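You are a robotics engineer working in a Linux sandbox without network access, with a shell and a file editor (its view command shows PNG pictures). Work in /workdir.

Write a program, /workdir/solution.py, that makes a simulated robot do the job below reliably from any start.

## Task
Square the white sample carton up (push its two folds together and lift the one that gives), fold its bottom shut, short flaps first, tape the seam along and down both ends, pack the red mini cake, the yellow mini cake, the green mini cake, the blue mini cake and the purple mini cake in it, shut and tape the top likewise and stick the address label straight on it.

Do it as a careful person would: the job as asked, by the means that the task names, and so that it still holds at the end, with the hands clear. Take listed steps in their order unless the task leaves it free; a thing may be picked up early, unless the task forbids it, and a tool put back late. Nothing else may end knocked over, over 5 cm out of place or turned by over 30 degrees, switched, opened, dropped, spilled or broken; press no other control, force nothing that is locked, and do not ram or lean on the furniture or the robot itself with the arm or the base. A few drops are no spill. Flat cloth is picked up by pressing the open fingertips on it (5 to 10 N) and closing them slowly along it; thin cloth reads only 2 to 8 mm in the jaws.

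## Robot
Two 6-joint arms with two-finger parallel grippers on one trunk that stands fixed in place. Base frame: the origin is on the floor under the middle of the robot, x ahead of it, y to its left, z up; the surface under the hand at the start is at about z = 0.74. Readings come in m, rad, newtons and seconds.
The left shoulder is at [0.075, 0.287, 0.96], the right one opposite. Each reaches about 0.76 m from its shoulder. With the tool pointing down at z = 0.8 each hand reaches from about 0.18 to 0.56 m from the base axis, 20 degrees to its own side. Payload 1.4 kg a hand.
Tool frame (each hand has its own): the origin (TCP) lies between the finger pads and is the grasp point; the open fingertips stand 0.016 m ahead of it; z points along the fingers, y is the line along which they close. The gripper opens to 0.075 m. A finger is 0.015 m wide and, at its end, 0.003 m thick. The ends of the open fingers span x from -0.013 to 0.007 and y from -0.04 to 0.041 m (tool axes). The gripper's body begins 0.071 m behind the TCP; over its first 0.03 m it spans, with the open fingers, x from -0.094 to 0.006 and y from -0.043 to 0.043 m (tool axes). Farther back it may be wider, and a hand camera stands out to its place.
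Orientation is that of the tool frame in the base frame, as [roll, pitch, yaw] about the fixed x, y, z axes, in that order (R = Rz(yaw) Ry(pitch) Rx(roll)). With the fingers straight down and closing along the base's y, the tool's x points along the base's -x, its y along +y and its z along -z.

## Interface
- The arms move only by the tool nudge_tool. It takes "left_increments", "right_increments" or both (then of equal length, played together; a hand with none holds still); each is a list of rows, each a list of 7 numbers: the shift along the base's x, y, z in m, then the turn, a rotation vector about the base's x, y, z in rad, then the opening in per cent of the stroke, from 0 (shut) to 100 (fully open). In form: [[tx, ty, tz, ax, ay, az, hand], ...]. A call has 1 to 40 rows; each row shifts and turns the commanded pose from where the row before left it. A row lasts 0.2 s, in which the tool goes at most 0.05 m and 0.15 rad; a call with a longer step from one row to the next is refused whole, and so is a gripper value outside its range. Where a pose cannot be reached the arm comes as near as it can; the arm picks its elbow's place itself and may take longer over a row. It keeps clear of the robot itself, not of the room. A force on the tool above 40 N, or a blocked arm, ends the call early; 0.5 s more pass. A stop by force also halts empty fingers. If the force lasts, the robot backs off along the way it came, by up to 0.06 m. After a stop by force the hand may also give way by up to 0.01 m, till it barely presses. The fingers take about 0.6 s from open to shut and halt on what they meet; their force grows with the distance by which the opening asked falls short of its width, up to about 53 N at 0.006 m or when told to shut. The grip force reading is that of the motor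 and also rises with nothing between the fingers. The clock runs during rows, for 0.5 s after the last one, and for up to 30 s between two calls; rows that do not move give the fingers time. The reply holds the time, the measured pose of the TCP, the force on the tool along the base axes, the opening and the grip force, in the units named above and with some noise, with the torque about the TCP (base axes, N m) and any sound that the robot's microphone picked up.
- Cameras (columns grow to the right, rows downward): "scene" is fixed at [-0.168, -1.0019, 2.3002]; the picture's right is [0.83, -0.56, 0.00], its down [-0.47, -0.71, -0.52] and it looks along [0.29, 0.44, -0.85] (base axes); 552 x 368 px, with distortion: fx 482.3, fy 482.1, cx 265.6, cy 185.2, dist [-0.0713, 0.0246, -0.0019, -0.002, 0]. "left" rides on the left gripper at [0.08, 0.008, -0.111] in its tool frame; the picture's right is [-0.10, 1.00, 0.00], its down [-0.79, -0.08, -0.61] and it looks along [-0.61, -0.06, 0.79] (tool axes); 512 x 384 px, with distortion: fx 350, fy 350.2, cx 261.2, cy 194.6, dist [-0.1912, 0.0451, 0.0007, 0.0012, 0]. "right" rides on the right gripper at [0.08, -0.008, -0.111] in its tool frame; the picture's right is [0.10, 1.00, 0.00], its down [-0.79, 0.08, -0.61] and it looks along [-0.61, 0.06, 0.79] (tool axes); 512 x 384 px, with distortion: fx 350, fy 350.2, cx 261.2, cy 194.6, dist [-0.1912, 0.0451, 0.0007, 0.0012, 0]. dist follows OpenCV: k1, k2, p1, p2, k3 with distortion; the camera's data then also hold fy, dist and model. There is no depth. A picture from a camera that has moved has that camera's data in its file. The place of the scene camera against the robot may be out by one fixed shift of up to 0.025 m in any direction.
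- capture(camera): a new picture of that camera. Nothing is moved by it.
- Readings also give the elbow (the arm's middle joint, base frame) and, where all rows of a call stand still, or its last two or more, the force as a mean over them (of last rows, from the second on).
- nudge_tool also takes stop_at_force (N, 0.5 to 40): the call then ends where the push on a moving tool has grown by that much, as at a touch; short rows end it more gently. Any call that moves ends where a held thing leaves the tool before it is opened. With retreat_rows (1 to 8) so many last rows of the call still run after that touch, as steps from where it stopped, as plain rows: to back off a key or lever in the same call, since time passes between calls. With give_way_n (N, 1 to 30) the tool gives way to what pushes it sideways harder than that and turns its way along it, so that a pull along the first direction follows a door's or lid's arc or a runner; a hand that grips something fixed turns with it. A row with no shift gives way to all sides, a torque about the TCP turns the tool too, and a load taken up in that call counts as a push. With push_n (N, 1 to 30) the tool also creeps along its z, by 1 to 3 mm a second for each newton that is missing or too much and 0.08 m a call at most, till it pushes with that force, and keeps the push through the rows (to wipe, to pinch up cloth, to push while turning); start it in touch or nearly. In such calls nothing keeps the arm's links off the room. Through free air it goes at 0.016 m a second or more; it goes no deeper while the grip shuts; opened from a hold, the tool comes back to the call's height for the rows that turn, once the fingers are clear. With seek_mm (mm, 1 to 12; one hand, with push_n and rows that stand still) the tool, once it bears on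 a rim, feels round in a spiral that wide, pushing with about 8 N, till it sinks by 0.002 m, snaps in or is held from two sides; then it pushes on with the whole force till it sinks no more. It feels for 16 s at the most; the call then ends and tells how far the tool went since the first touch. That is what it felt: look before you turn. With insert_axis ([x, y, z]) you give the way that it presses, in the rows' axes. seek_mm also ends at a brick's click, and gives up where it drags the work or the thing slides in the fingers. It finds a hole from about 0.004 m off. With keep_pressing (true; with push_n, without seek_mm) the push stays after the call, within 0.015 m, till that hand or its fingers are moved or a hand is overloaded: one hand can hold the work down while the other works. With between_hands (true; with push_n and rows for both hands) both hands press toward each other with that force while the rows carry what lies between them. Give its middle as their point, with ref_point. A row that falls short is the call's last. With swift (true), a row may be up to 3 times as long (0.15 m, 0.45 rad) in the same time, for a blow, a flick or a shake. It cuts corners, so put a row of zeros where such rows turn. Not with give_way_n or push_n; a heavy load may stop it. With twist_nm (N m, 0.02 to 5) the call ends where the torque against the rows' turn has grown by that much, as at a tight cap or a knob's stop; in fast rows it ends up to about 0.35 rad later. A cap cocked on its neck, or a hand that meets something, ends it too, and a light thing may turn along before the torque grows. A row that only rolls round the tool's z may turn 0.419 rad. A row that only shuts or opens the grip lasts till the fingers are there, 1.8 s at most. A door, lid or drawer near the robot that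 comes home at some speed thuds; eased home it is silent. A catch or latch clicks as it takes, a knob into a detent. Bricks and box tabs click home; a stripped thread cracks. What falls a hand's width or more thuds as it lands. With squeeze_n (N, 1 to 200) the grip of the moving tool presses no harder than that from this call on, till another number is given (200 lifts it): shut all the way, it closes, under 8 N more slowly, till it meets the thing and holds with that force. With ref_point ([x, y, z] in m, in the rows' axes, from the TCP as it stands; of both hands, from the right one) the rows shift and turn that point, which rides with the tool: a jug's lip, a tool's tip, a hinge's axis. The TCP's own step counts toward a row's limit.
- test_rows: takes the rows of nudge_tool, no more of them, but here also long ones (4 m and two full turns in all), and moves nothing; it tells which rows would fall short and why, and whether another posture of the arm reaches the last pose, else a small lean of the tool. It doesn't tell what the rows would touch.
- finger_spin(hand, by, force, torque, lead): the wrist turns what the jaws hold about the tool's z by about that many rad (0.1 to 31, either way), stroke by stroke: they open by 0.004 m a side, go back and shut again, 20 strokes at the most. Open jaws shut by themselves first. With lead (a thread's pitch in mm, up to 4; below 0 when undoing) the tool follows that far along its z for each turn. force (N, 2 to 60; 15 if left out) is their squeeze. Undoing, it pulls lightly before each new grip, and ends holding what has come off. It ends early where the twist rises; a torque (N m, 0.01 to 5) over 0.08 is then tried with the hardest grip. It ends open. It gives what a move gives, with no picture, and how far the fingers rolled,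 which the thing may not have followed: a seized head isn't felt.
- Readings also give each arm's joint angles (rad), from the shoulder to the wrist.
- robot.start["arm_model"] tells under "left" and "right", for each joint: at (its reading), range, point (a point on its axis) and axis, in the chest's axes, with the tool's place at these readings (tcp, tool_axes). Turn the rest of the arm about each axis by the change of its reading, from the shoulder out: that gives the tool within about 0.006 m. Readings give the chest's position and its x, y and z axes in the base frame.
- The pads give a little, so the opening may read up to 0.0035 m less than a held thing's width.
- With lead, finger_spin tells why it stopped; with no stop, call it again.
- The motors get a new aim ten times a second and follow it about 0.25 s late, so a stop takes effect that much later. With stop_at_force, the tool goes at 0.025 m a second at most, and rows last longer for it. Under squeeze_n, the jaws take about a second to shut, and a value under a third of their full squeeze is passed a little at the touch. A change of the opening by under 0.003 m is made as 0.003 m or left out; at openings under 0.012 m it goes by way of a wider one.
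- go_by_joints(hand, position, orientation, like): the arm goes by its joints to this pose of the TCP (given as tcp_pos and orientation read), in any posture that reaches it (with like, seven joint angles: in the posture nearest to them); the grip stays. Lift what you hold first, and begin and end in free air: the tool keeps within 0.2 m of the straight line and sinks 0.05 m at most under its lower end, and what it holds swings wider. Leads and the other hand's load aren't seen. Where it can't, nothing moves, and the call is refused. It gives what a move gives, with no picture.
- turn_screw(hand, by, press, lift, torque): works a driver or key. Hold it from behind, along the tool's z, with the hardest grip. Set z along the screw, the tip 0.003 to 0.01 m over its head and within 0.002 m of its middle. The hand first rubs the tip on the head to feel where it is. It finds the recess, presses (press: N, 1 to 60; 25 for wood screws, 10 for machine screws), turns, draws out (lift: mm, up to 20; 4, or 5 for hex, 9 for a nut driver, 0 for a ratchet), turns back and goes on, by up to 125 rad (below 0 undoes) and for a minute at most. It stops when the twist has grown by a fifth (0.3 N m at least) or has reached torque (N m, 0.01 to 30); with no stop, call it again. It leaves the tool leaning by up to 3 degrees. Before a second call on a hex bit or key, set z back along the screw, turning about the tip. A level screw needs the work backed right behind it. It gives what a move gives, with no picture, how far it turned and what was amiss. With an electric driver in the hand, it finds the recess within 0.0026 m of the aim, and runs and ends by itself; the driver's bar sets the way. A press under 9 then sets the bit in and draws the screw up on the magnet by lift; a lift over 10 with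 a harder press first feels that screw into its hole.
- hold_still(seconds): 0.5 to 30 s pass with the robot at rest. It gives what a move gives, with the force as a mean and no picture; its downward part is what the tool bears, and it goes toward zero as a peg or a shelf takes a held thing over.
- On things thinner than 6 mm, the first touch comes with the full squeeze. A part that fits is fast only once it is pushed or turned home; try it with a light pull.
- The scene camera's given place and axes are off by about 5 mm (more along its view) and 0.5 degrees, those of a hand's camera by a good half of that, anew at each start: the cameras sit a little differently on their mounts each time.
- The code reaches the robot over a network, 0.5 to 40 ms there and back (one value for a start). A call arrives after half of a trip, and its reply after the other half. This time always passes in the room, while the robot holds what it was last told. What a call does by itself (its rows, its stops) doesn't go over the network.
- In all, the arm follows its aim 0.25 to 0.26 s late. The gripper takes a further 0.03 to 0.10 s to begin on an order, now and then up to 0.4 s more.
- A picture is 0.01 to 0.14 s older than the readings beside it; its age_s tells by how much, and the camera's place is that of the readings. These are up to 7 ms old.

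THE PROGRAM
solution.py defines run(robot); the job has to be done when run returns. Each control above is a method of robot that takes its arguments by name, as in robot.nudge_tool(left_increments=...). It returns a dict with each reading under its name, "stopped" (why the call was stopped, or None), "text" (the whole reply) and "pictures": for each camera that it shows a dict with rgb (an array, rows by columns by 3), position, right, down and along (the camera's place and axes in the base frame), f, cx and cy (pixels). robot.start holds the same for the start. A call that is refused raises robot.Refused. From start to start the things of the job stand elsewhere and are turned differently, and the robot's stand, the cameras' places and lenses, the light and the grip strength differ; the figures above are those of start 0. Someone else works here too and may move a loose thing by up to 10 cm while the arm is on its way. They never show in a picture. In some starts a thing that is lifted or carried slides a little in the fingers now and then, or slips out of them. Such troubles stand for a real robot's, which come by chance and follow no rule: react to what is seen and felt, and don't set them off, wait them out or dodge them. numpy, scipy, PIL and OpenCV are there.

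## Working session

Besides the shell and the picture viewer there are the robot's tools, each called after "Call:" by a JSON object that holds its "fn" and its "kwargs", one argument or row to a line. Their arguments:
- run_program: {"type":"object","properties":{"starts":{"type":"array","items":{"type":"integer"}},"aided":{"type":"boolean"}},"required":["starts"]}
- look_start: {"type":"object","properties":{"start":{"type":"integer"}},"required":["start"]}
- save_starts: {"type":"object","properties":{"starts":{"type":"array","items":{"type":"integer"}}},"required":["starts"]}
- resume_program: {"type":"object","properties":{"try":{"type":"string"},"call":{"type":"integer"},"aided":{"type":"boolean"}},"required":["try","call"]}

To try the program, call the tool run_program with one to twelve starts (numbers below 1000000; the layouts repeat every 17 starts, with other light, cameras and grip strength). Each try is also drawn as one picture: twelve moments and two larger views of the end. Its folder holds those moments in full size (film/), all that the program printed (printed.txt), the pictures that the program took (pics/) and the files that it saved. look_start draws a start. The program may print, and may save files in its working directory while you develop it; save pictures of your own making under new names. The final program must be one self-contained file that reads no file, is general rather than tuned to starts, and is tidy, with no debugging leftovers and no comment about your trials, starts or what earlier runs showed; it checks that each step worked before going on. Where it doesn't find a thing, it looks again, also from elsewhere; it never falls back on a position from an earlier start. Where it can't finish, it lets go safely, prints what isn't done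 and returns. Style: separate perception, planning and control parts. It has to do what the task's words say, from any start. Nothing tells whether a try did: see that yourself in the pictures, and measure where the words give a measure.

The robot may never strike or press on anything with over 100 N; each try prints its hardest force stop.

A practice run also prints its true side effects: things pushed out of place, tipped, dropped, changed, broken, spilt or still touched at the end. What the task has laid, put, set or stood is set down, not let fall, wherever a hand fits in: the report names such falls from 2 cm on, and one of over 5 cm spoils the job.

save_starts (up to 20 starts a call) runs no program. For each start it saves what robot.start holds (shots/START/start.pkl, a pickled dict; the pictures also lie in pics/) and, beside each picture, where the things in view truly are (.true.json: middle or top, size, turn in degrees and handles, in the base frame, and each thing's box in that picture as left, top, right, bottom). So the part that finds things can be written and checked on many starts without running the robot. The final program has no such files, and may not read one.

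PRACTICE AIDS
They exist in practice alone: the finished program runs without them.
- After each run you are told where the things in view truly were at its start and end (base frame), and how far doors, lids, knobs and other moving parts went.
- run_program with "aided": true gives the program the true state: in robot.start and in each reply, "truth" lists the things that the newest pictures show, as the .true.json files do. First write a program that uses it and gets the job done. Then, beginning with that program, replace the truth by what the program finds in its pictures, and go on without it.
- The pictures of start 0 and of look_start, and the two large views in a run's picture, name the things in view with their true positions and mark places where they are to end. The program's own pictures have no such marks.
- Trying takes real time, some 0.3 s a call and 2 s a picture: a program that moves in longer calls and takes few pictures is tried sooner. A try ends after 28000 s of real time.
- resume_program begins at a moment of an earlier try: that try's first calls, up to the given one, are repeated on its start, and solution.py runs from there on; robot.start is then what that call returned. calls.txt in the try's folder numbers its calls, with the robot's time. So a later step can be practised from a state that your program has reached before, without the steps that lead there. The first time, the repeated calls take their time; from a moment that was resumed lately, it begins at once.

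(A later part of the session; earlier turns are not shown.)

```bash
cd /workdir/dev; cat planning.py things.py mover.py survey.py
```

```text
from survey import *


# =====================================================================================
# Planning: clearances and paths
# =====================================================================================
def balls(a, b, radius, count):
    """A row of spheres (x, y, z, radius) from a to b."""
    return np.c_[np.linspace(a, b, count), np.full(count, radius)]


def hand_balls(hand, opening):
    """Spheres that cover the gripper and its camera in the tool frame; the first four are the fingers' ends."""
    half = opening / 2
    fingers = [(x, side * (half + y), z, r) for x, y, z, r in (
        (-0.002, 0, 0.011, 0.005), (-0.004, 0, -0.004, 0.009), (-0.009, 0.001, -0.024, 0.014), (-0.008, 0.007, -0.052, 0.015),
        (-0.035, 0.007, -0.052, 0.015), (-0.06, 0.007, -0.066, 0.013)) for side in (-1, 1)]
    body = [(x, y, -0.088, 0.02) for x in (-0.012, -0.044, -0.076) for y in (-0.027, 0, 0.027)]
    camera = vec(0.08, 0.008 * SIDE[hand], -0.115)
    return np.vstack([fingers, body, balls((-0.044, 0, -0.125), (-0.044, 0, -0.18), 0.038, 3),
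                      balls((0, 0, -0.112), camera, 0.008, 5)[:-1], np.r_[camera, 0.018]])


def turns(axis, angles):
    """Rotations about a coordinate axis by many angles."""
    i, j = (axis + 1) % 3, (axis + 2) % 3
    R = np.zeros((len(angles), 3, 3))
    R[:, axis, axis] = 1
    R[:, i, i] = R[:, j, j] = np.cos(angles)
    R[:, j, i] = np.sin(angles)
    R[:, i, j] = -R[:, j, i]
    return R


def arm_balls(model, postures, in_hand):
    """Centres (posture, sphere, xyz) and radii of the spheres of a hand and of its arm."""
    s, q = -SIDE[model.hand], np.atleast_2d(postures) + model.zeros
    R = turns(2, s * q[:, 0])
    shoulder = arm_base(model.hand) + 0.02 * R[:, :, 0]
    R = R @ turns(1, q[:, 1])
    elbow = shoulder + 0.264 * R[:, :, 2]
    R = R @ turns(1, q[:, 2] - PI / 2)
    heel, knuckle = elbow + 0.06 * R[:, :, 2] + 0.06 * R[:, :, 0], elbow + R @ vec(0.245, 0, 0.06)
    R = R @ turns(1, q[:, 3])
    wrist = knuckle + 0.074 * R[:, :, 0]
    motor = wrist + 0.066 * R[:, :, 2]
    R = R @ turns(2, -s * (q[:, 4] - PI / 2)) @ turns(0, s * q[:, 5]) @ TOOL_AXES
    tool = wrist[:, None] + (in_hand[:, :3] + WRIST_TO_TCP) @ R.transpose(0, 2, 1)
    links = ([motor, (motor + knuckle) / 2] + list(np.linspace(knuckle, heel, 5)) + list(np.linspace(elbow, shoulder, 5)[:3]))
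    radii = [0.04, 0.036] + [0.042] * 5 + [0.048] * 3
    return tf(model.base, np.concatenate([tool, np.stack(links, 1)], 1)), np.r_[in_hand[:, 3], radii]


class Block:
    """A box-shaped obstacle, given by its range along each axis of a frame."""

    def __init__(self, T, x, y, z):
        self.T, self.half = T @ pose(np.mean([x, y, z], 1)), np.abs(np.diff([x, y, z]).ravel()) / 2

    def distance(self, points):
        outside = np.abs((points - self.T[:3, 3]) @ self.T[:3, :3]) - self.half
        return np.sqrt((np.maximum(outside, 0) ** 2).sum(-1)) + np.minimum(outside.max(-1), 0)


TABLE = Block(np.eye(4), (-2, 2), (-2, 2), (0, TABLE_Z))
TRUNK = [Block(np.eye(4), (-0.3, 0.155), (-0.47, 0.47), (0.7, 0.89)), Block(np.eye(4), (-0.1, 0.06), (-0.06, 0.06), (0.9, 2))]


def gaps(centres, radii, blocks):
    """For each posture, the least distance between its spheres and the blocks."""
    return np.min([(block.distance(centres) - radii).min(-1) for block in blocks], 0)


def gaps_between(a, b):
    """For each posture, the least distance between two sets of spheres."""
    (A, ra), (B, rb) = a, b
    square = (A ** 2).sum(-1)[:, :, None] + (B ** 2).sum(-1)[:, None] - 2 * A @ B.transpose(0, 2, 1)
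    return (np.sqrt(np.maximum(square, 0)) - ra[:, None] - rb).min((1, 2))


class Room:
    """Judges the postures of one arm among the obstacles and beside the other arm."""

    def __init__(self, model, in_hand, blocks, other=None):
        self.model, self.in_hand, self.blocks, self.other = model, in_hand, blocks, other

    def clearance(self, postures):
        own = arm_balls(self.model, postures, self.in_hand)
        gap = gaps(*own, self.blocks)
        return gap if self.other is None else np.minimum(gap, gaps_between(own, self.other))

    def route(self, start, goal, wanted=0.025, tries=600):
        """Postures that lead from start to goal by straight joint moves, or None."""
        ends, spare = np.array([start, goal]), self.clearance([start, goal]) - 0.003

        def free(a, b):
            q = np.linspace(a, b, int(np.abs(b - a).max() / 0.04) + 2)
            needed = np.minimum(wanted, (spare + 0.04 * np.abs(q[:, None] - ends).max(-1)).min(1))
            return bool((self.clearance(q) >= needed).all())

        if free(start, goal):
            return [goal]
        random = np.random.default_rng(0)
        trees = [[start]], [[goal]]
        for k in range(tries):
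            centre = start + (goal - start) * random.random() + vec(0, -0.25, -0.1, 0, 0, 0)
            target = np.clip(centre + random.normal(0, min(0.8, 0.2 + k / 200), 6), JOINT_LOW + 0.08, JOINT_HIGH - 0.08)
            target[2] = max(target[2], 0.7)
            reached = []
            for tree in trees:
                path = min(tree, key=lambda path: norm(path[-1] - target))
                for part in (1, 0.4):
                    q = path[-1] + (target - path[-1]) * part
                    if free(path[-1], q):
                        tree.append(path + [q])
                        reached += [tree[-1]] * (part == 1)
                        break
            if len(reached) == 2:
                path = reached[0] + reached[1][-2::-1]
                for _ in range(3):
                    path = [q for a, b in zip(path, path[1:]) for q in (a, (a + b) / 2)] + [goal]
                    short, k = [start], 0
                    while k < len(path) - 1:
                        k = next(j for j in range(len(path) - 1, k, -1) if j == k + 1 or free(path[k], path[j]))
                        short.append(path[k])
                    path = short
                return path[1:]
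        return None
from planning import *

LENGTH, WIDTH, HEIGHT, FLAP, CARD = 0.2435, 0.1735, 0.101, 0.086, 0.0035
SHORT_HEIGHT = HEIGHT - 2 * CARD


class Carton:
    """The squared carton. Its frame lies in its middle, x along the seam and z through one of the open ends."""

    def __init__(self, T, flaps=None):
        self.T = T
        self.flaps = dict(flaps or {(end, axis, side): 0.0 for end in (1, -1) for axis in (0, 1) for side in (1, -1)})

    def at(self, x, y, z):
        return tf(self.T, (x, y, z))

    def hinge(self, end, axis, side):
        """Frame on a flap's crease: x outward, z along the wall toward the flap."""
        outward, along = side * np.eye(3)[axis], end * EZ
        reach, height = ((LENGTH, SHORT_HEIGHT), (WIDTH, HEIGHT))[axis]
        return self.T @ pose(outward * reach / 2 + along * height / 2, frame(along, x=outward))

    def flap(self, key, angle=None):
        """The crease's frame, turned inward with its flap."""
        return self.hinge(*key) @ pose(R=ry(-(self.flaps[key] if angle is None else angle)))

    def blocks(self, without=()):
        blocks = []
        for key in self.flaps:
            half = (WIDTH, LENGTH)[key[1]] / 2
            if key[0] == 1:
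                blocks.append(Block(self.hinge(*key), (-CARD / 2, CARD / 2), (-half, half), (-HEIGHT, 0)))
            if key not in without:
                blocks.append(Block(self.flap(key), (-CARD / 2, CARD / 2), (-half, half), (0, FLAP)))
        return blocks


def upright_block(centre, half, top, yaw=0.0):
    return Block(pose((centre[0], centre[1], TABLE_Z), rz(yaw)), (-half[0], half[0]), (-half[1], half[1]), (0, top))


ROLLER = 0.012
GUN_BALLS = np.vstack([balls((0, 0, -0.015), (0, 0, 0.015), 0.015, 2), balls((-0.03, 0.012, 0), (-0.055, 0.015, 0), 0.027, 2),
                       [np.r_[vec(-0.1045, 0.059, 0) + 0.031 * heading(a), 0.03] for a in np.arange(8) * PI / 4],
                       balls((-0.15, 0.005, -0.02), (-0.15, 0.09, -0.02), 0.018, 3), balls((-0.17, 0.032, 0), (-0.283, 0.032, 0), 0.017, 5)])
from things import *
import itertools


class Mover(Arms):
    """Arms that find their own way among the known things."""

    def __init__(self, robot):
        super().__init__(robot)
        self.things = {"fixed": TRUNK + [TABLE]}
        self.held = {hand: np.zeros((0, 4)) for hand in SIDE}

    def blocks(self, without=()):
        return [block for name, thing in self.things.items() if name not in without
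                for block in (thing.blocks() if hasattr(thing, "blocks") else thing)]

    def shape(self, hand, opening=None):
        return np.vstack([hand_balls(hand, self.goal[hand].opening if opening is None else opening), self.held[hand]])

    def posture(self, hand):
        return self.model[hand].joints_for(self.aimed(hand))

    def room(self, hand, opening=None, without=(), alone=False):
        other = OTHER[hand]
        return Room(self.model[hand], self.shape(hand, opening), self.blocks(without),
                    None if alone else arm_balls(self.model[other], self.posture(other), self.shape(other)))

    def travel(self, hand, target, opening=None, **options):
        """Move to a posture or pose, round whatever is in the way."""
        q = self.model[hand].joints_for(target) if np.ndim(target) == 2 else target
        if joint_margin(q) < -0.1:
            raise Failure("a pose is beyond the reach of the %s arm" % hand)
        route = self.room(hand, max(self.goal[hand].opening, opening or 0)).route(self.posture(hand), q)
        if route is None:
            raise Failure("the %s arm has no free way" % hand)
        return self.swing({hand: route}, None if opening is None else {hand: opening}, **options)

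    def merits(self, hand, poses, opening=None, without=(), touched=(), alone=True, ends=6):
        """How roomy each pose is: the least of joint margin (rad) and clearance (dm).
        The fingers' ends count for nothing, and the hand may come close to the touched blocks."""
        poses = np.asarray(poses)
        postures = self.model[hand].rough_joints(poses.reshape(-1, 4, 4))
        merits = joint_margin(postures)
        reached = merits > -0.05
        if reached.any():
            room = self.room(hand, opening, without, alone)
            room.in_hand = room.in_hand[ends:]
            room_merits = 10 * room.clearance(postures[reached])
            if touched:
                room_merits = np.minimum(room_merits, 0.05 + 20 * gaps(*arm_balls(room.model, postures[reached], room.in_hand), touched))
            merits[reached] = np.minimum(merits[reached], room_merits)
        return merits.reshape(poses.shape[:-2])


def roomiest(merits, step=1):
    """Merits by (waypoint, manner, setting): one manner, and a setting at each waypoint that changes by little.
    Returns the manner, the settings and their least merit."""
    cost = np.exp(-np.clip(merits, -0.5, 0.5) / 0.06)
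    settings = np.arange(merits.shape[2])
    change = np.abs(settings[:, None] - settings)
    change = np.where(change > step, 1e9, 0.003 * change ** 2)
    total, came_from = cost[0], []
    for row in cost[1:]:
        options = total[:, None, :] + change
        came_from.append(options.argmin(2))
        total = options.min(2) + row
    manner, setting = np.unravel_index(total.argmin(), total.shape)
    chosen = [setting]
    for back in came_from[::-1]:
        chosen.insert(0, back[manner, chosen[0]])
    return manner, chosen, float(merits[np.arange(len(chosen)), manner, chosen].min())


ATTITUDES = np.array([rz(a * DEG) @ ry((p - 90) * DEG) @ FINGERS_DOWN @ rz(r * DEG)
                      for p in range(20, 101, 10) for a in range(-105, 106, 15) for r in range(-100, 101, 25)])


def poses_at(points, attitudes, held=TIP):
    """Poses by (point, attitude) that bring a point of the tool to each of the points."""
    T = np.tile(np.eye(4), (len(points), len(attitudes), 1, 1))
    T[..., :3, :3], T[..., :3, 3] = attitudes, np.asarray(points)[:, None] - attitudes @ held
    return T


def best_pair(arms, poses, merits, opening, count=60):
    """Of each hand's paths, poses by (waypoint, choice), the two that are roomiest together."""
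    top = {hand: np.argsort(-merits[hand])[:count] for hand in SIDE}
    spheres = {hand: [arm_balls(arms.model[hand], arms.model[hand].rough_joints(poses[hand][:, k]), arms.shape(hand, opening[hand]))
                      for k in top[hand]] for hand in SIDE}
    best = (-9, None, None)
    for i, a in zip(top["left"], spheres["left"]):
        for j, b in zip(top["right"], spheres["right"]):
            own = min(merits["left"][i], merits["right"][j]) + 0.1 * (merits["left"][i] + merits["right"][j])
            if own > best[0]:
                best = max(best, (min(own, 12 * gaps_between(a, b).min()), i, j))
    return {"left": best[1], "right": best[2]}, best[0]


def smoothest(poses, merits, turn=0.45, stiffness=0.3):
    """One of the poses, given by (waypoint, choice), at each waypoint: roomy ones, with small turns between them."""
    good = [np.argsort(-row)[:400] for row in merits]
    total, came_from = 0, []
    for k, chosen in enumerate(good):
        if k:
            trace = poses[k][chosen, :3, :3].reshape(-1, 9) @ poses[k - 1][good[k - 1], :3, :3].reshape(-1, 9).T
            angle = np.arccos(np.clip((trace - 1) / 2, -1, 1))
            options = total + np.where(angle > turn, 1e9, stiffness * angle ** 2)
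            came_from.append(options.argmin(1))
            total = options.min(1)
        total = total + np.exp(-np.clip(merits[k][chosen], -0.5, 0.5) / 0.06)
    picks = [int(total.argmin())]
    for back in came_from[::-1]:
        picks.insert(0, back[picks[0]])
    picks = [chosen[pick] for chosen, pick in zip(good, picks)]
    return [row[k] for row, k in zip(poses, picks)], min(row[k] for row, k in zip(merits, picks)) - 9 * (total.min() > 1e8)


def smoothest_pair(arms, poses, merits, opening, **options):
    """Paths for both hands that also keep them clear of each other."""
    def spheres(hand, T):
        return arm_balls(arms.model[hand], arms.model[hand].rough_joints(T), arms.shape(hand, opening[hand]))

    def beside(hand, path):
        rows = np.array(merits[hand])
        for row, choices, T in zip(rows, poses[hand], path):
            fit = row > -0.1
            if fit.any():
                row[fit] = np.minimum(row[fit], 0.05 + 12 * gaps_between(spheres(hand, choices[fit]), spheres(OTHER[hand], T)))
        return smoothest(poses[hand], rows, **options)

    results = []
    for hand in SIDE:
        paths, worth = {hand: smoothest(poses[hand], merits[hand], **options)[0]}, {}
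        for _ in range(3):
            hand = OTHER[hand]
            paths[hand], worth[hand] = beside(hand, paths[OTHER[hand]])
        results.append((paths, min(worth.values())))
    return max(results, key=lambda result: result[1])
from control import *
SURVEY = {
    "left": [(-0.4, -0.4, 2.1, 1.3, 1.3, -1.6), (0.8, 0.1, 2.1, 1.1, 2.4, -1.0), (0.6, 0.3, 1.4, 1.2, 1.8, -0.8),
             (0.6, 0.1, 1.6, 1.0, 1.6, 0.4), (0.4, -0.4, 2.3, 0.4, 1.2, 1.7), (0.2, 0.0, 2.2, 0.3, 0.8, 1.4),
             (0.2, 0.4, 1.7, 1.3, 0.8, 1.6), (0.0, 0.0, 1.5, 1.4, 1.57, 0.0)],
    "right": [(0.7, -0.1, 2.2, 0.5, 2.4, -0.9), (0.0, -0.2, 2.2, 0.7, 2.3, -1.8), (-0.8, 0.4, 1.4, 1.3, 1.6, -1.1),
              (-0.8, 0.0, 2.1, 0.9, 0.9, 1.4), (-0.3, 0.0, 1.7, 1.3, 1.8, 1.6), (0.4, 0.2, 1.3, 1.4, 1.5, 1.5),
              (0.2, 0.3, 1.9, 0.8, 0.8, 1.8), (0.0, -0.1, 1.5, 1.3, 1.57, 0.0)]}
PARK = {"left": vec(-0.5, -0.3, 1.7, 1.3, 1.57, 0), "right": vec(-0.7, -0.3, 1.7, 1.3, 1.57, 0)}
def survey(arms):
    views=[]
    arms.swing({h:[PARK[h]] for h in SIDE})
    for hand in SIDE:
        for q in SURVEY[hand]:
            arms.jump(hand,vec(*q)); arms.rest(); views.append(arms.look(hand))
        arms.jump(hand,PARK[hand])
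    return views
```

```bash
cd /workdir/dev; cat lab.py lab2.py dry.py stub.py hold1.py exp6.py exp20.py exp21.py exp22.py exp23.py
```

```text
"""dev harness: recording, truth, checkpoints"""
import pickle, json, os, sys, traceback
from survey import *
from rec import Rec, rundir, load
np.set_printoptions(precision=3,suppress=True,linewidth=200)
LOG=[None]
def log(*a):
    if LOG[0] is None: LOG[0]=open('log.txt','w')
    print(*a,file=LOG[0],flush=True)
class Lab(Rec):
    def __init__(s,robot):
        s.truth={}; s.cakes=[]; super().__init__(robot)
    def dump(s,name,kw,r):
        super().dump(name,kw,r)
        for l in r.get('text','').split('\n'):
            if l and not l.startswith(('left_','right_','time','chest','taken','stops so far')) and 'joints allow' not in l: log('TEXT',s.n,l)
        ck=[t for t in r.get('truth',[]) if t['name']=='mini cake']
        if ck: s.cakes=ck
        s.now={t['name'].replace('white sample ','').replace('carton ',''):t for t in r.get('truth',[])}
        s.truth.update(s.now)
    def angles(s):
        return ' '.join('%s=%.1f'%(''.join(w[0] if w!='back' else 'k' for w in k.split()),t['now']) for k,t in sorted(s.now.items()) if 'now' in t and (t['now']!=0 or 'wall' in k))
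    def state(s):
        c=s.now.get('carton',{})
        return '[%d] %s %s yaw %s tilt %s'%(s.n,s.angles(),c.get('centre'),c.get('yaw'),c.get('tilt'))
def save(name,arms,**extra):
    r=arms.robot
    pickle.dump(dict(n=r.n,model=arms.model,aim=arms.aim,goal=arms.goal,truth=r.truth,cakes=r.cakes,reading={k:v for k,v in arms.reading.items() if k!='pictures'},extra=extra),open('ck_%s.pkl'%name,'wb'))
    print('ck',name,r.n); log('ck',name,r.n)
def restore(robot,run,name):
    r=Lab(robot)
    if name=='survey':
        a=Arms(r); v,sc,m=pickle.load(open(rundir(run)+'/survey.pkl','rb')); a.aim={h:forward(h,PARK[h]) for h in SIDE}; a.adopt(m); r.n=51
        for _,_,_,x in load(run)[:53]:
            r.truth.update({t['name'].replace('white sample ','').replace('carton ',''):t for t in x.get('truth',[])})
        return r,a,{}
    d=pickle.load(open(rundir(run)+'/ck_%s.pkl'%name,'rb'))
    class Stub: start=d['reading']
    a=Arms(Stub); a.robot=r; a.model,a.aim,a.goal=d['model'],d['aim'],d['goal']; r.n=d['n']; r.truth={**d['truth'],**r.truth}; r.cakes=d['cakes']
    return r,a,d['extra']
def tip(T): return tf(T,TIP)
def camera_pose(arms,hand,eye,target,up):
    """tool pose that puts the camera at eye looking at target"""
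    s=SIDE[hand]; C=pose((.08,.008*s,-.111),frame(vec(-.61,-.06*s,.79),x=vec(-.1*s,1,0)))
    return pose(eye,frame(np.asarray(target)-eye,y=up))@inv(C)
def aim_camera(arms,hand,eye,target):
    c=[camera_pose(arms,hand,np.asarray(eye,float),np.asarray(target,float),expm(unit(np.asarray(target)-eye)*a)@vec(.3,.2,1)) for a in np.arange(0,6.28,.2)]
    T=max(c,key=arms.model[hand].margin); return T,arms.model[hand].margin(T)
def shot(arms,hand,eye,target,views):
    T,m=aim_camera(arms,hand,eye,target)
    if m<.02: log('no view',eye,m); return
    arms.jump(hand,arms.model[hand].joints_for(T)); arms.rest(); views.append(arms.look(hand)); pickle.dump(views,open('views.pkl','wb'))
from lab import *
from mover import *
def mover(robot,run,name):
    r,a,extra=restore(robot,run,name)
    a.__class__=Mover; a.things=extra.get('things') or {"fixed": TRUNK + [TABLE]}; a.held=extra.get('held') or {hand: np.zeros((0, 4)) for hand in SIDE}
    if 'things' not in extra:
        import layouts
        _,cakes=layouts.truth(int(run.split('_')[1]))
        for k,c in enumerate(cakes): a.things['cake%d'%k]=[upright_block(c['centre'],(.025,.025),.04)]
        x=r.truth['label feeder']; a.things['feeder']=[upright_block(x['centre'],(.06,.085),.078,x['yaw']*DEG)]
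        x=r.truth['red tape gun']; a.things['gun']=[upright_block(x['centre'],(.155,.063),.06,x['yaw']*DEG)]
    return r,a,extra
def keep(name,arms,**extra): save(name,arms,things=arms.things,held=arms.held,**extra)
def true_carton(r):
    """frame with z toward the top end; flaps' angles"""
    n=r.now; P=[];Q=[]
    loc={'left':-EX,'right':EX,'front':EY,'back':-EY}
    for k,t in n.items():
        w=k.split()
        if k=='carton': P.append(EY*(.085+.00175)); Q.append(t['centre'])
        elif w[-1]=='flap':
            ax=w[0] in('front','back'); P.append(loc[w[0]]*(.08675 if ax else .12175)+EZ*(1 if w[1]=='top' else -1)*(.0505 if ax else .047)); Q.append(t['pivot'])
        elif w[-1]=='wall': P.append(loc[w[0]]*((.085 if w[0]=='back' else .12)+.00175)); Q.append(t['centre'])
    P,Q=np.array(P),np.array(Q); R=Rotation.align_vectors(Q-Q.mean(0),P-P.mean(0))[0].as_matrix()
    c=Carton(pose(Q.mean(0)-R@P.mean(0),R))
    for k,t in r.truth.items():
        w=k.split()
        if w[-1]=='flap': c.flaps[(1 if w[1]=='top' else -1,int(w[0] in('front','back')),int(loc[w[0]].sum()))]=t['now']*DEG
    return c
def upended(c,up=EZ):
    """same carton with z up and x to the right"""
    sz=1 if c.T[:3,2]@up>0 else -1; sx=1 if c.T[1,0]<0 else -1; s=(sx,sx*sz,sz)
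    return Carton(c.T@pose(R=np.diag(s).astype(float)),{(e*sz,a,d*s[a]):v for (e,a,d),v in c.flaps.items()})
def cstate(r):
    c=true_carton(r); return '[%d] %s c=%s yaw %.0f z=%s'%(r.n,r.angles(),c.T[:3,3],azimuth(c.T[:3,0])/DEG,c.T[:3,2].round(2))
def why(arms,hand,poses,opening=None,without=(),touching=None):
    m=arms.model[hand]; qs=[m.joints_for(T) for T in poses]
    Q=np.array(qs); M=np.minimum(Q-JOINT_LOW,JOINT_HIGH-Q); M[:,2]=np.minimum(M[:,2],.6*(Q[:,2]-ELBOW_STRAIGHT-.2))
    k,j=np.unravel_index(M.argmin(),M.shape); out='J%d@%d %.2f(q=%.2f)'%(j+1,k,M.min(),Q[k,j])
    C,R=arm_balls(m,Q,arms.shape(hand,opening)[6:]); worst=[]
    for name,t in arms.things.items():
        if name in without: continue
        D=np.min([b.distance(C)-R for b in (t.blocks() if hasattr(t,'blocks') else t)],0); k,j=np.unravel_index(D.argmin(),D.shape); worst.append((D.min(),name,k,j+6))
    if touching:
        D=np.array([np.min([b.distance(C[k])-R for b in bl],0) for k,bl in enumerate(touching)]); k,j=np.unravel_index(D.argmin(),D.shape); worst.append((D.min(),'touch',k,j+6))
    return out+' '+' '.join('%s@%d ball%d %.0fmm'%(n,k,j,1000*d) for d,n,k,j in sorted(worst)[:2])
"""dry run of a dev program against an ideal robot: finds unreachable poses before a real run"""
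import sys, importlib, os, pickle
from lab import *
def first(run):
    al=load(run); return al[1][0]-1
class Dry:
    class Refused(Exception): pass
    def __init__(s,run,call):
        al=load(run); rec=al[:1]+al[1:][:call-first(run)]
        s.r={k:v for x in rec for k,v in x[3].items()}; s.pics={}
        for x in load('6_3')[:53]+rec: s.pics.update(x[3].get('pictures',{}))
        s.r['pictures']=s.pics; s.start=s.r; s.t=0
        s.T={h:forward(h,np.delete(s.r[h+'_joint angles'],2)) for h in SIDE}
    def reply(s):
        r=dict(s.r); r['stopped']=None; r['text']=''
        for h in SIDE:
            q=inverse(h,s.T[h])
            if q is not None:
                r[h+'_joint angles']=np.insert(q,2,0); r[h+'_tcp_pos']=s.T[h][:3,3]; r[h+'_orientation']=Rotation.from_matrix(s.T[h][:3,:3]).as_euler('xyz')
        return r
    def nudge_tool(s,**k):
        n=0
        for h in SIDE:
            for row in k.get(h+'_increments',[]):
                assert norm(row[:3])<=.05 and norm(row[3:6])<=.15, row
                s.T[h]=moved(s.T[h],np.array(row[:6]))
            n=max(n,len(k.get(h+'_increments',[])))
        s.t+=n*.2+.5; return s.reply()
    def go_by_joints(s,hand,position,orientation,like=None):
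        s.T[hand]=pose(position,Rotation.from_euler('xyz',orientation).as_matrix()); s.t+=2; return s.reply()
    def hold_still(s,seconds): s.t+=seconds; return s.reply()
    def capture(s,camera): return s.reply()
os.makedirs('/workdir/tmp/dry',exist_ok=True); os.chdir('/workdir/tmp/dry')
d=Dry(sys.argv[2],int(sys.argv[3])); importlib.import_module(sys.argv[1]).run(d); print('dry ok, %.0f s'%d.t)
from lab2 import *
class R0: start=pickle.load(open('/workdir/shots/3/start.pkl','rb'))
arms=Mover(R0)
def att(T):
    z=T[:3,2]; a=azimuth(z); p=np.arcsin(-z[2]); R=(rz(a)@ry(p-PI/2)@FINGERS_DOWN).T@T[:3,:3]
    return tuple(round(x/DEG) for x in (a,p,azimuth(R[:,0])))
def carried(T,b): return np.c_[tf(T,b[:,:3]),b[:,3]]
from stub import *
from exp6 import grasp,upright
X,Z=LENGTH/2+CARD/2,HEIGHT/2+CARD/2; W=X+ROLLER; T=Z+ROLLER
for phi in (25,):
  H=grasp(phi*DEG); arms.held['right']=carried(inv(H),GUN_BALLS)
  for zc in (.8765,.7925):
    for x,y in ((.36,-.2),(.40,-.24),(.44,-.2),(.46,-.26)):
      out=[]
      for yaw in (-100,-85,-70,-55):
        c=Carton(pose((x,y,zc),rz(yaw*DEG))); s=-c.T[:3,0]
        G=lambda x,z,e: upright(c.at(x,0,z),s,e*DEG)@H
        P=np.array([G(.03,T,80),G(-.05,T,60),G(-.11,T,40),G(-W,Z,30),G(-W,Z-.066,30),G(-W,Z-.066,52)])
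        q=arms.model['right'].rough_joints(P); B=arm_balls(arms.model['right'],q,arms.shape('right',.02))
        mr=min(joint_margin(q).min(),10*gaps(*B,TRUNK+[TABLE]).min(),arms.model['right'].margin(G(W,Z-.055,125)))
        pts=[c.at(a,b,Z+.002) for a in (-.1,-.07,-.04) for b in (.07,)]
        A=ATTITUDES[ATTITUDES[:,2,2]<-.6]; L=poses_at(pts,A).reshape(-1,4,4)
        m=arms.merits('left',L,0,touched=[Block(c.T,(-X,X),(-.088,.088),(-Z,Z))],ends=2); ok=np.flatnonzero(m>.05)
        if not len(ok): out.append('%d: %.2f --'%(yaw,mr)); continue
        S=arm_balls(arms.model['left'],arms.model['left'].rough_joints(L[ok]),arms.shape('left',0))
        g=np.array([gaps_between(S,(B[0][k:k+1],B[1])) for k in range(len(P))])
        a=np.minimum(m[ok],10*g.min(0)); b=np.minimum(m[ok],10*g[3:].min(0))
        out.append('%d: R%.2f all %.2f end %.2f %s'%(yaw,mr,a.max(),b.max(),att(L[ok[b.argmax()]])))
      print(zc,x,y,' | '.join(out))
from lab import *
def grasp(phi,at=(-.188,.032,-.007)): return pose(at,frame(vec(np.sin(phi),0,-np.cos(phi)),x=EX))
def upright(p,s,lean):
    h=np.cos(lean)*s+np.sin(lean)*EZ
    return pose(p,frame(cross(EZ,s),x=-h))
def run(robot):
    r,arms,_=restore(robot,'6_3','survey'); views=[]
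    g=r.truth['red tape gun']; G=pose(g['centre'],rz(g['yaw']*DEG))@pose((.1415,-.0505,0))
    H=grasp(25*DEG); T=G@H; com=tf(inv(H),(-.125,.045,0)); m=arms.model['right']
    def show(tag):
        W=arms.where('right')@inv(H); g=r.now.get('red tape gun',{})
        log(tag,r.n,'pred',tf(W,(-.1415,.0505,0)),'true',g.get('centre'),g.get('yaw'),g.get('tilt'),g.get('handles'),'predh',tf(W,(-.235,.032,0)),'w',arms.width('right'),arms.pushing('right',com).round(1),arms.force('right'),arms.reading['right_torque'])
    arms.swing({'right':[m.joints_for(shifted(T,.09*EZ))]},opening={'right':.05}); arms.look('scene')
    arms.go('right',T); arms.settle({'right':T}); show('at'); views.append(arms.look('right'))
    arms.grip('right',0,5); show('shut')
    for z in (.02,.05,.08): arms.go('right',shifted(T,z*EZ),speed=.05); show(z)
    arms.go('right',shifted(T,.06*EZ),speed=.05); show(z)
    arms.look('scene'); views.append(arms.look('right')); show('seen')
    save('held',arms)
    m.load=(.35,com)
    U=upright(vec(.46,-.42,.83),EY,75*DEG)@H
    arms.go('right',shifted(T,.14*EZ)); show('up')
    arms.swing({'right':[m.joints_for(U)]},speed=.12,turn=.4); arms.look('scene'); show('upright')
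    shot(arms,'left',vec(.42,-.05,1.02),vec(.44,-.42,.95),views); show('seen')
    shot(arms,'left',vec(.22,-.1,1.05),vec(.44,-.42,.95),views)
    save('upright',arms)
from exp19 import *
from exp6 import grasp,upright
def push_plan(arms,c,hand,key,angles,rho=.07,s=0,opening=0):
    pt=lambda a: tf(c.flap(key,a*DEG),(CARD/2+.002,s,rho))
    poses=poses_at([pt(a) for a in angles],ATTITUDES); M=[]
    for a,P in zip(angles,poses):
        b=Carton(c.T,{**c.flaps,key:a*DEG})
        M.append(np.minimum(arms.merits(hand,P,opening,('carton',),b.blocks(),alone=False,ends=2),-ATTITUDES[:,:,2]@b.flap(key)[:3,0]-.6))
    P,m=smoothest(poses,M); log('push',m,[att(T) for T in P]); f=along(P,angles)
    return lambda a: placed(f(a)[:3,:3],TIP,pt(a))
def run(robot):
    r,arms,_=mover(robot,'35_3','long'); arms.look('scene')
    def see(tag,look=True):
        if look: arms.look('scene')
        log(tag,cstate(r),[arms.pushing(h).round(1) for h in SIDE],arms.width('left'))
        arms.things['carton']=upended(true_carton(r)); return arms.things['carton']
    c=see('start')
    key=(1,1,1); a0=c.flaps[key]/DEG; P=roll_plan(arms,c,'left',key,(a0,50))
    arms.travel('left',P(a0)@pose((0,0,-.06)),.025); arms.go('left',P(a0),speed=.06)
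    arms.go('left',Step(P(a0),opening=0),rest=3); c=see('shut',0)
    near=(1,1,-1); S=push_plan(arms,c,'right',near,(15,35,60,90),s=.01)
    arms.travel('right',S(15),0)
    arms.go('right',S(30),*[Step(S(a),-3.5*c.flap(near,a*DEG)[:3,0]) for a in (45,60,75,90)],Step(S(90),-8*EZ),speed=.06); c=see('pushed')
    arms.go('left',Step(P(a0),opening=.025),P(a0)@pose((0,0,-.06))); c=see('free',0)
    H=hold_pose(arms,c,-.075,(0,),pitches=range(20,60,5))[0]
    at=lambda y,z: shifted(H,y*c.T[:3,1]+z*EZ)
    arms.travel('left',at(.025,.075),STROKE)
    arms.go('left',at(.02,.05),Step(at(0,.035),-3*EZ),Step(at(0,0),-10*EZ),speed=.04); c=see('held')
    arms.go('right',S(90),shifted(S(90),.05*EZ)); c=see('alone',0)
    keep('hold',arms)
    g=r.truth['red tape gun']; G=pose(g['centre'],rz(g['yaw']*DEG))@pose((.1415,-.0505,0))
    H=grasp(25*DEG); T=G@H; com=tf(inv(H),(-.125,.045,0)); m=arms.model['right']; RP=inv(H)[:3,3]
    arms.travel('right',shifted(T,.10*EZ),.05)
    arms.go('right',T); arms.settle({'right':T})
    arms.grip('right',0,5); m.load=(.42,com); del arms.things['gun']
    arms.go('right',shifted(T,.09*EZ),speed=.05); see('gun')
    keep('gun',arms)
    for e in range(20,181,20):
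        log(e,[m.margin(upright(c.at(x,0,z),-c.T[:3,0],e*DEG)@H).round(2) for x,z in ((.136,0),(.136,.06),(0,.066),(-.136,.06),(-.136,0))])
from exp20 import *
H=grasp(25*DEG); RP=inv(H)[:3,3]; R_=.012
X,Z=LENGTH/2+CARD/2,HEIGHT/2+CARD/2
def profile(c,t):
    """t: length from the right top edge (negative on the wall); the corner takes .02"""
    if t<0: n,p=EX,vec(X,0,Z+t)
    elif t<.02: a=t/.02*PI/2; n,p=vec(np.cos(a),0,np.sin(a)),vec(X,0,Z)
    elif t<.02+2*X: n,p=EZ,vec(X-(t-.02),0,Z)
    elif t<.04+2*X: a=(t-.02-2*X)/.02*PI/2; n,p=vec(-np.sin(a),0,np.cos(a)),vec(-X,0,Z)
    else: n,p=-EX,vec(-X,0,Z-(t-.04-2*X))
    return c.at(*p),c.T[:3,:3]@n
def gun_step(c,t,e,F,out=0,pull=0):
    p,n=profile(c,t); s=cross(n,c.T[:3,1])*-1
    return Step(upright(p+n*(R_+out),-unit(c.T[:3,0]*vec(1,1,0)),e*DEG)@H,-F*n+pull*s,RP)
def run(robot):
    r,arms,_=mover(robot,'36_3','gun'); c=arms.things['carton']
    def see(tag,look=True):
        if look: arms.look('scene')
        W=arms.where('right')@inv(H); g=r.now.get('red tape gun',{})
        log(tag,cstate(r),'roller',tf(inv(c.T),W[:3,3]),'err',tf(W,(-.1415,.0505,0))-g.get('centre',np.nan),'push',arms.pushing('right',RP).round(1),[k for k in r.now if 'tape' in k and 'gun' not in k])
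    arms.go('left',Step(arms.aimed('left'),-18*EZ))
    arms.held['right']=np.c_[tf(inv(H),[(0,0,0),(-.04,.015,0),(-.1045,.059,0),(-.28,.032,0)]),(.03,.035,.06,.02)]
    arms.travel('right',gun_step(c,-.055,135,0,.04).T,speed=.15,turn=.5); see('near')
    keep('near',arms)
    arms.go('right',gun_step(c,-.055,135,0,.003),speed=.05); arms.settle({'right':gun_step(c,-.055,135,0,.003).T}); see('at',0)
    arms.go('right',gun_step(c,-.055,135,6),speed=.05,rest=4); see('press')
    arms.look('right')
    for t,e in ((-.03,135),(-.005,135),(.02,120),(.05,100),(.09,90)):
        arms.go('right',gun_step(c,t-.01,e,6),gun_step(c,t,e,6),speed=.04); see((t,e))
    arms.look('right'); arms.look('left')
    keep('laid',arms)
from exp21 import *
def run(robot):
    r,arms,_=mover(robot,'37_3','near'); c=arms.things['carton']; R=c.T[:3,:3]; s=-unit(R[:,0]*vec(1,1,0))
    bias=np.zeros(3)
    def roller(): return tf(inv(c.T),tf(arms.where('right'),RP))
    def see(tag,look=True):
        heard=arms.reading.get('heard')
        if look: arms.look('scene')
        k=upended(true_carton(r))
        log(tag,r.n,'box',tf(inv(c.T),k.T[:3,3]),'%.0f'%(azimuth(k.T[:3,0])/DEG),k.T[:3,2].round(2),[round(k.flaps[1,1,j]/DEG) for j in (1,-1)],'roller',tf(inv(k.T),tf(arms.where('right'),RP)),'push',(R.T@arms.pushing('right',RP)).round(1),'bias',bias,heard)
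    def G(x,z,e,fx=0,fz=0): return Step(upright(c.at(*(vec(x,0,z)+bias)),s,e*DEG)@H,R@vec(fx,0,fz),RP)
    def to(x,z,e,fx=0,fz=0,free=(1,1,1),look=True,speed=.05):
        arms.go('right',G(x,z,e,fx,fz),speed=speed)
        bias[:]+=.6*(vec(x,0,z)-roller())*free; see((round(x,3),round(z,3),e,fx,fz),look)
    W=X+R_; T=Z+R_
    to(W+.004,Z-.055,135,look=0); to(W,Z-.055,135,-5,0,(0,1,1),0)
    to(W,Z-.03,135,-5,3,(0,1,0),0); to(W,Z-.005,130,-5,3,(0,1,0),0)
    to(W,T+.004,120,-3,3,(0,1,0),0); to(W-.004,T+.012,110,0,3,(0,1,0))
    to(X-.008,T+.006,100,-3,0,(0,1,0),0); to(X-.015,T,90,-3,-7,(0,1,0))
    to(X-.045,T,90,-3,-8,(1,1,0),0); to(X-.08,T,90,-3,-8,(1,1,0)); arms.look('left')
    keep('begun',arms,bias=bias)
    A=arms.aimed('left'); arms.go('left',A,shifted(A,.03*EZ),shifted(A,.06*EZ+.12*EY)); see('left off'); arms.look('left')
    arms.go('left',shifted(A,-.03*EZ+.33*EY+.1*EX))
    for x in (.01,-.03,-.07,-.105): to(x,T,80,-3,-14,(1,1,0),x<-.1)
    keep('along',arms,bias=bias)
    to(-X,T,60,-3,-12,(1,1,0),0); to(-W-.003,T-.002,45,-2,-3,(0,1,0),0); to(-W-.003,Z-.01,35,0,-3,(0,1,0)); arms.look('left')
    to(-W,Z-.03,35,1,-3,(0,1,0),0); to(-W,Z-.055,35,1,-3,(0,1,0)); arms.look('left')
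    keep('down',arms,bias=bias)
from exp21 import *
def run(robot):
    r,arms,_=mover(robot,'38_3','along'); c=arms.things['carton']; R=c.T[:3,:3]; s=-unit(R[:,0]*vec(1,1,0))
    bias=np.zeros(3)
    def roller(): return tf(inv(c.T),tf(arms.where('right'),RP))
    def see(tag,look=True):
        heard=arms.reading.get('heard')
        if look: arms.look('scene')
        k=upended(true_carton(r))
        log(tag,r.n,'box',tf(inv(c.T),k.T[:3,3]),'%.0f'%(azimuth(k.T[:3,0])/DEG),k.T[:3,2].round(2),[round(k.flaps[1,1,j]/DEG) for j in (1,-1)],'roller',tf(inv(k.T),tf(arms.where('right'),RP)),'push',(R.T@arms.pushing('right',RP)).round(1),'bias',bias,heard)
    def G(x,z,e,fx=0,fz=0): return Step(upright(c.at(*(vec(x,0,z)+bias)),s,e*DEG)@H,R@vec(fx,0,fz),RP)
    def to(x,z,e,fx=0,fz=0,free=(1,1,1),look=True,speed=.05):
        arms.go('right',G(x,z,e,fx,fz),speed=speed)
        bias[:]+=.6*(vec(x,0,z)-roller())*free; see((round(x,3),round(z,3),e,fx,fz),look)
    W=X+R_; T=Z+R_
    bias[:]=(.004,.004,0); views=[]
    arms.go('left',shifted(arms.aimed('left'),-.085*EX+.02*EY))
    to(-.108,T,70,-.5,-4,(1,1,0),0); to(-.112,T,45,-.5,-2,(1,1,0),0)
    to(-W-.002,T+.002,35,-.5,0,look=0); to(-W-.003,T-.006,30,-.5,0,look=0)
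    to(-W-.001,Z-.01,28,0,-.5,look=0); arms.look('left')
    to(-W,Z-.03,28,0,-.7,look=0); to(-W,Z-.05,28,0,-.7,look=0); to(-W,Z-.066,28,0,-.7); arms.look('left')
    keep('down',arms,bias=bias)
    for e in (40,46,52,58):
        to(-W,Z-.066,e,0,-.7,(0,1,1),0)
        if 'snap' in str(arms.reading.get('heard')): break
    arms.look('left')
    to(-W-.03,Z-.066,40,0,0,(0,1,1),0); arms.look('left')
    arms.go('left',shifted(arms.aimed('left'),.05*EY-.02*EZ))
    to(-W-.04,Z+.04,70,0,0,(0,0,0),0); to(0,Z+.08,100,0,0,(0,0,0),1)
    arms.go('left',shifted(arms.aimed('left'),-.2*EY)); arms.look('left')
    keep('cut',arms,bias=bias)
```

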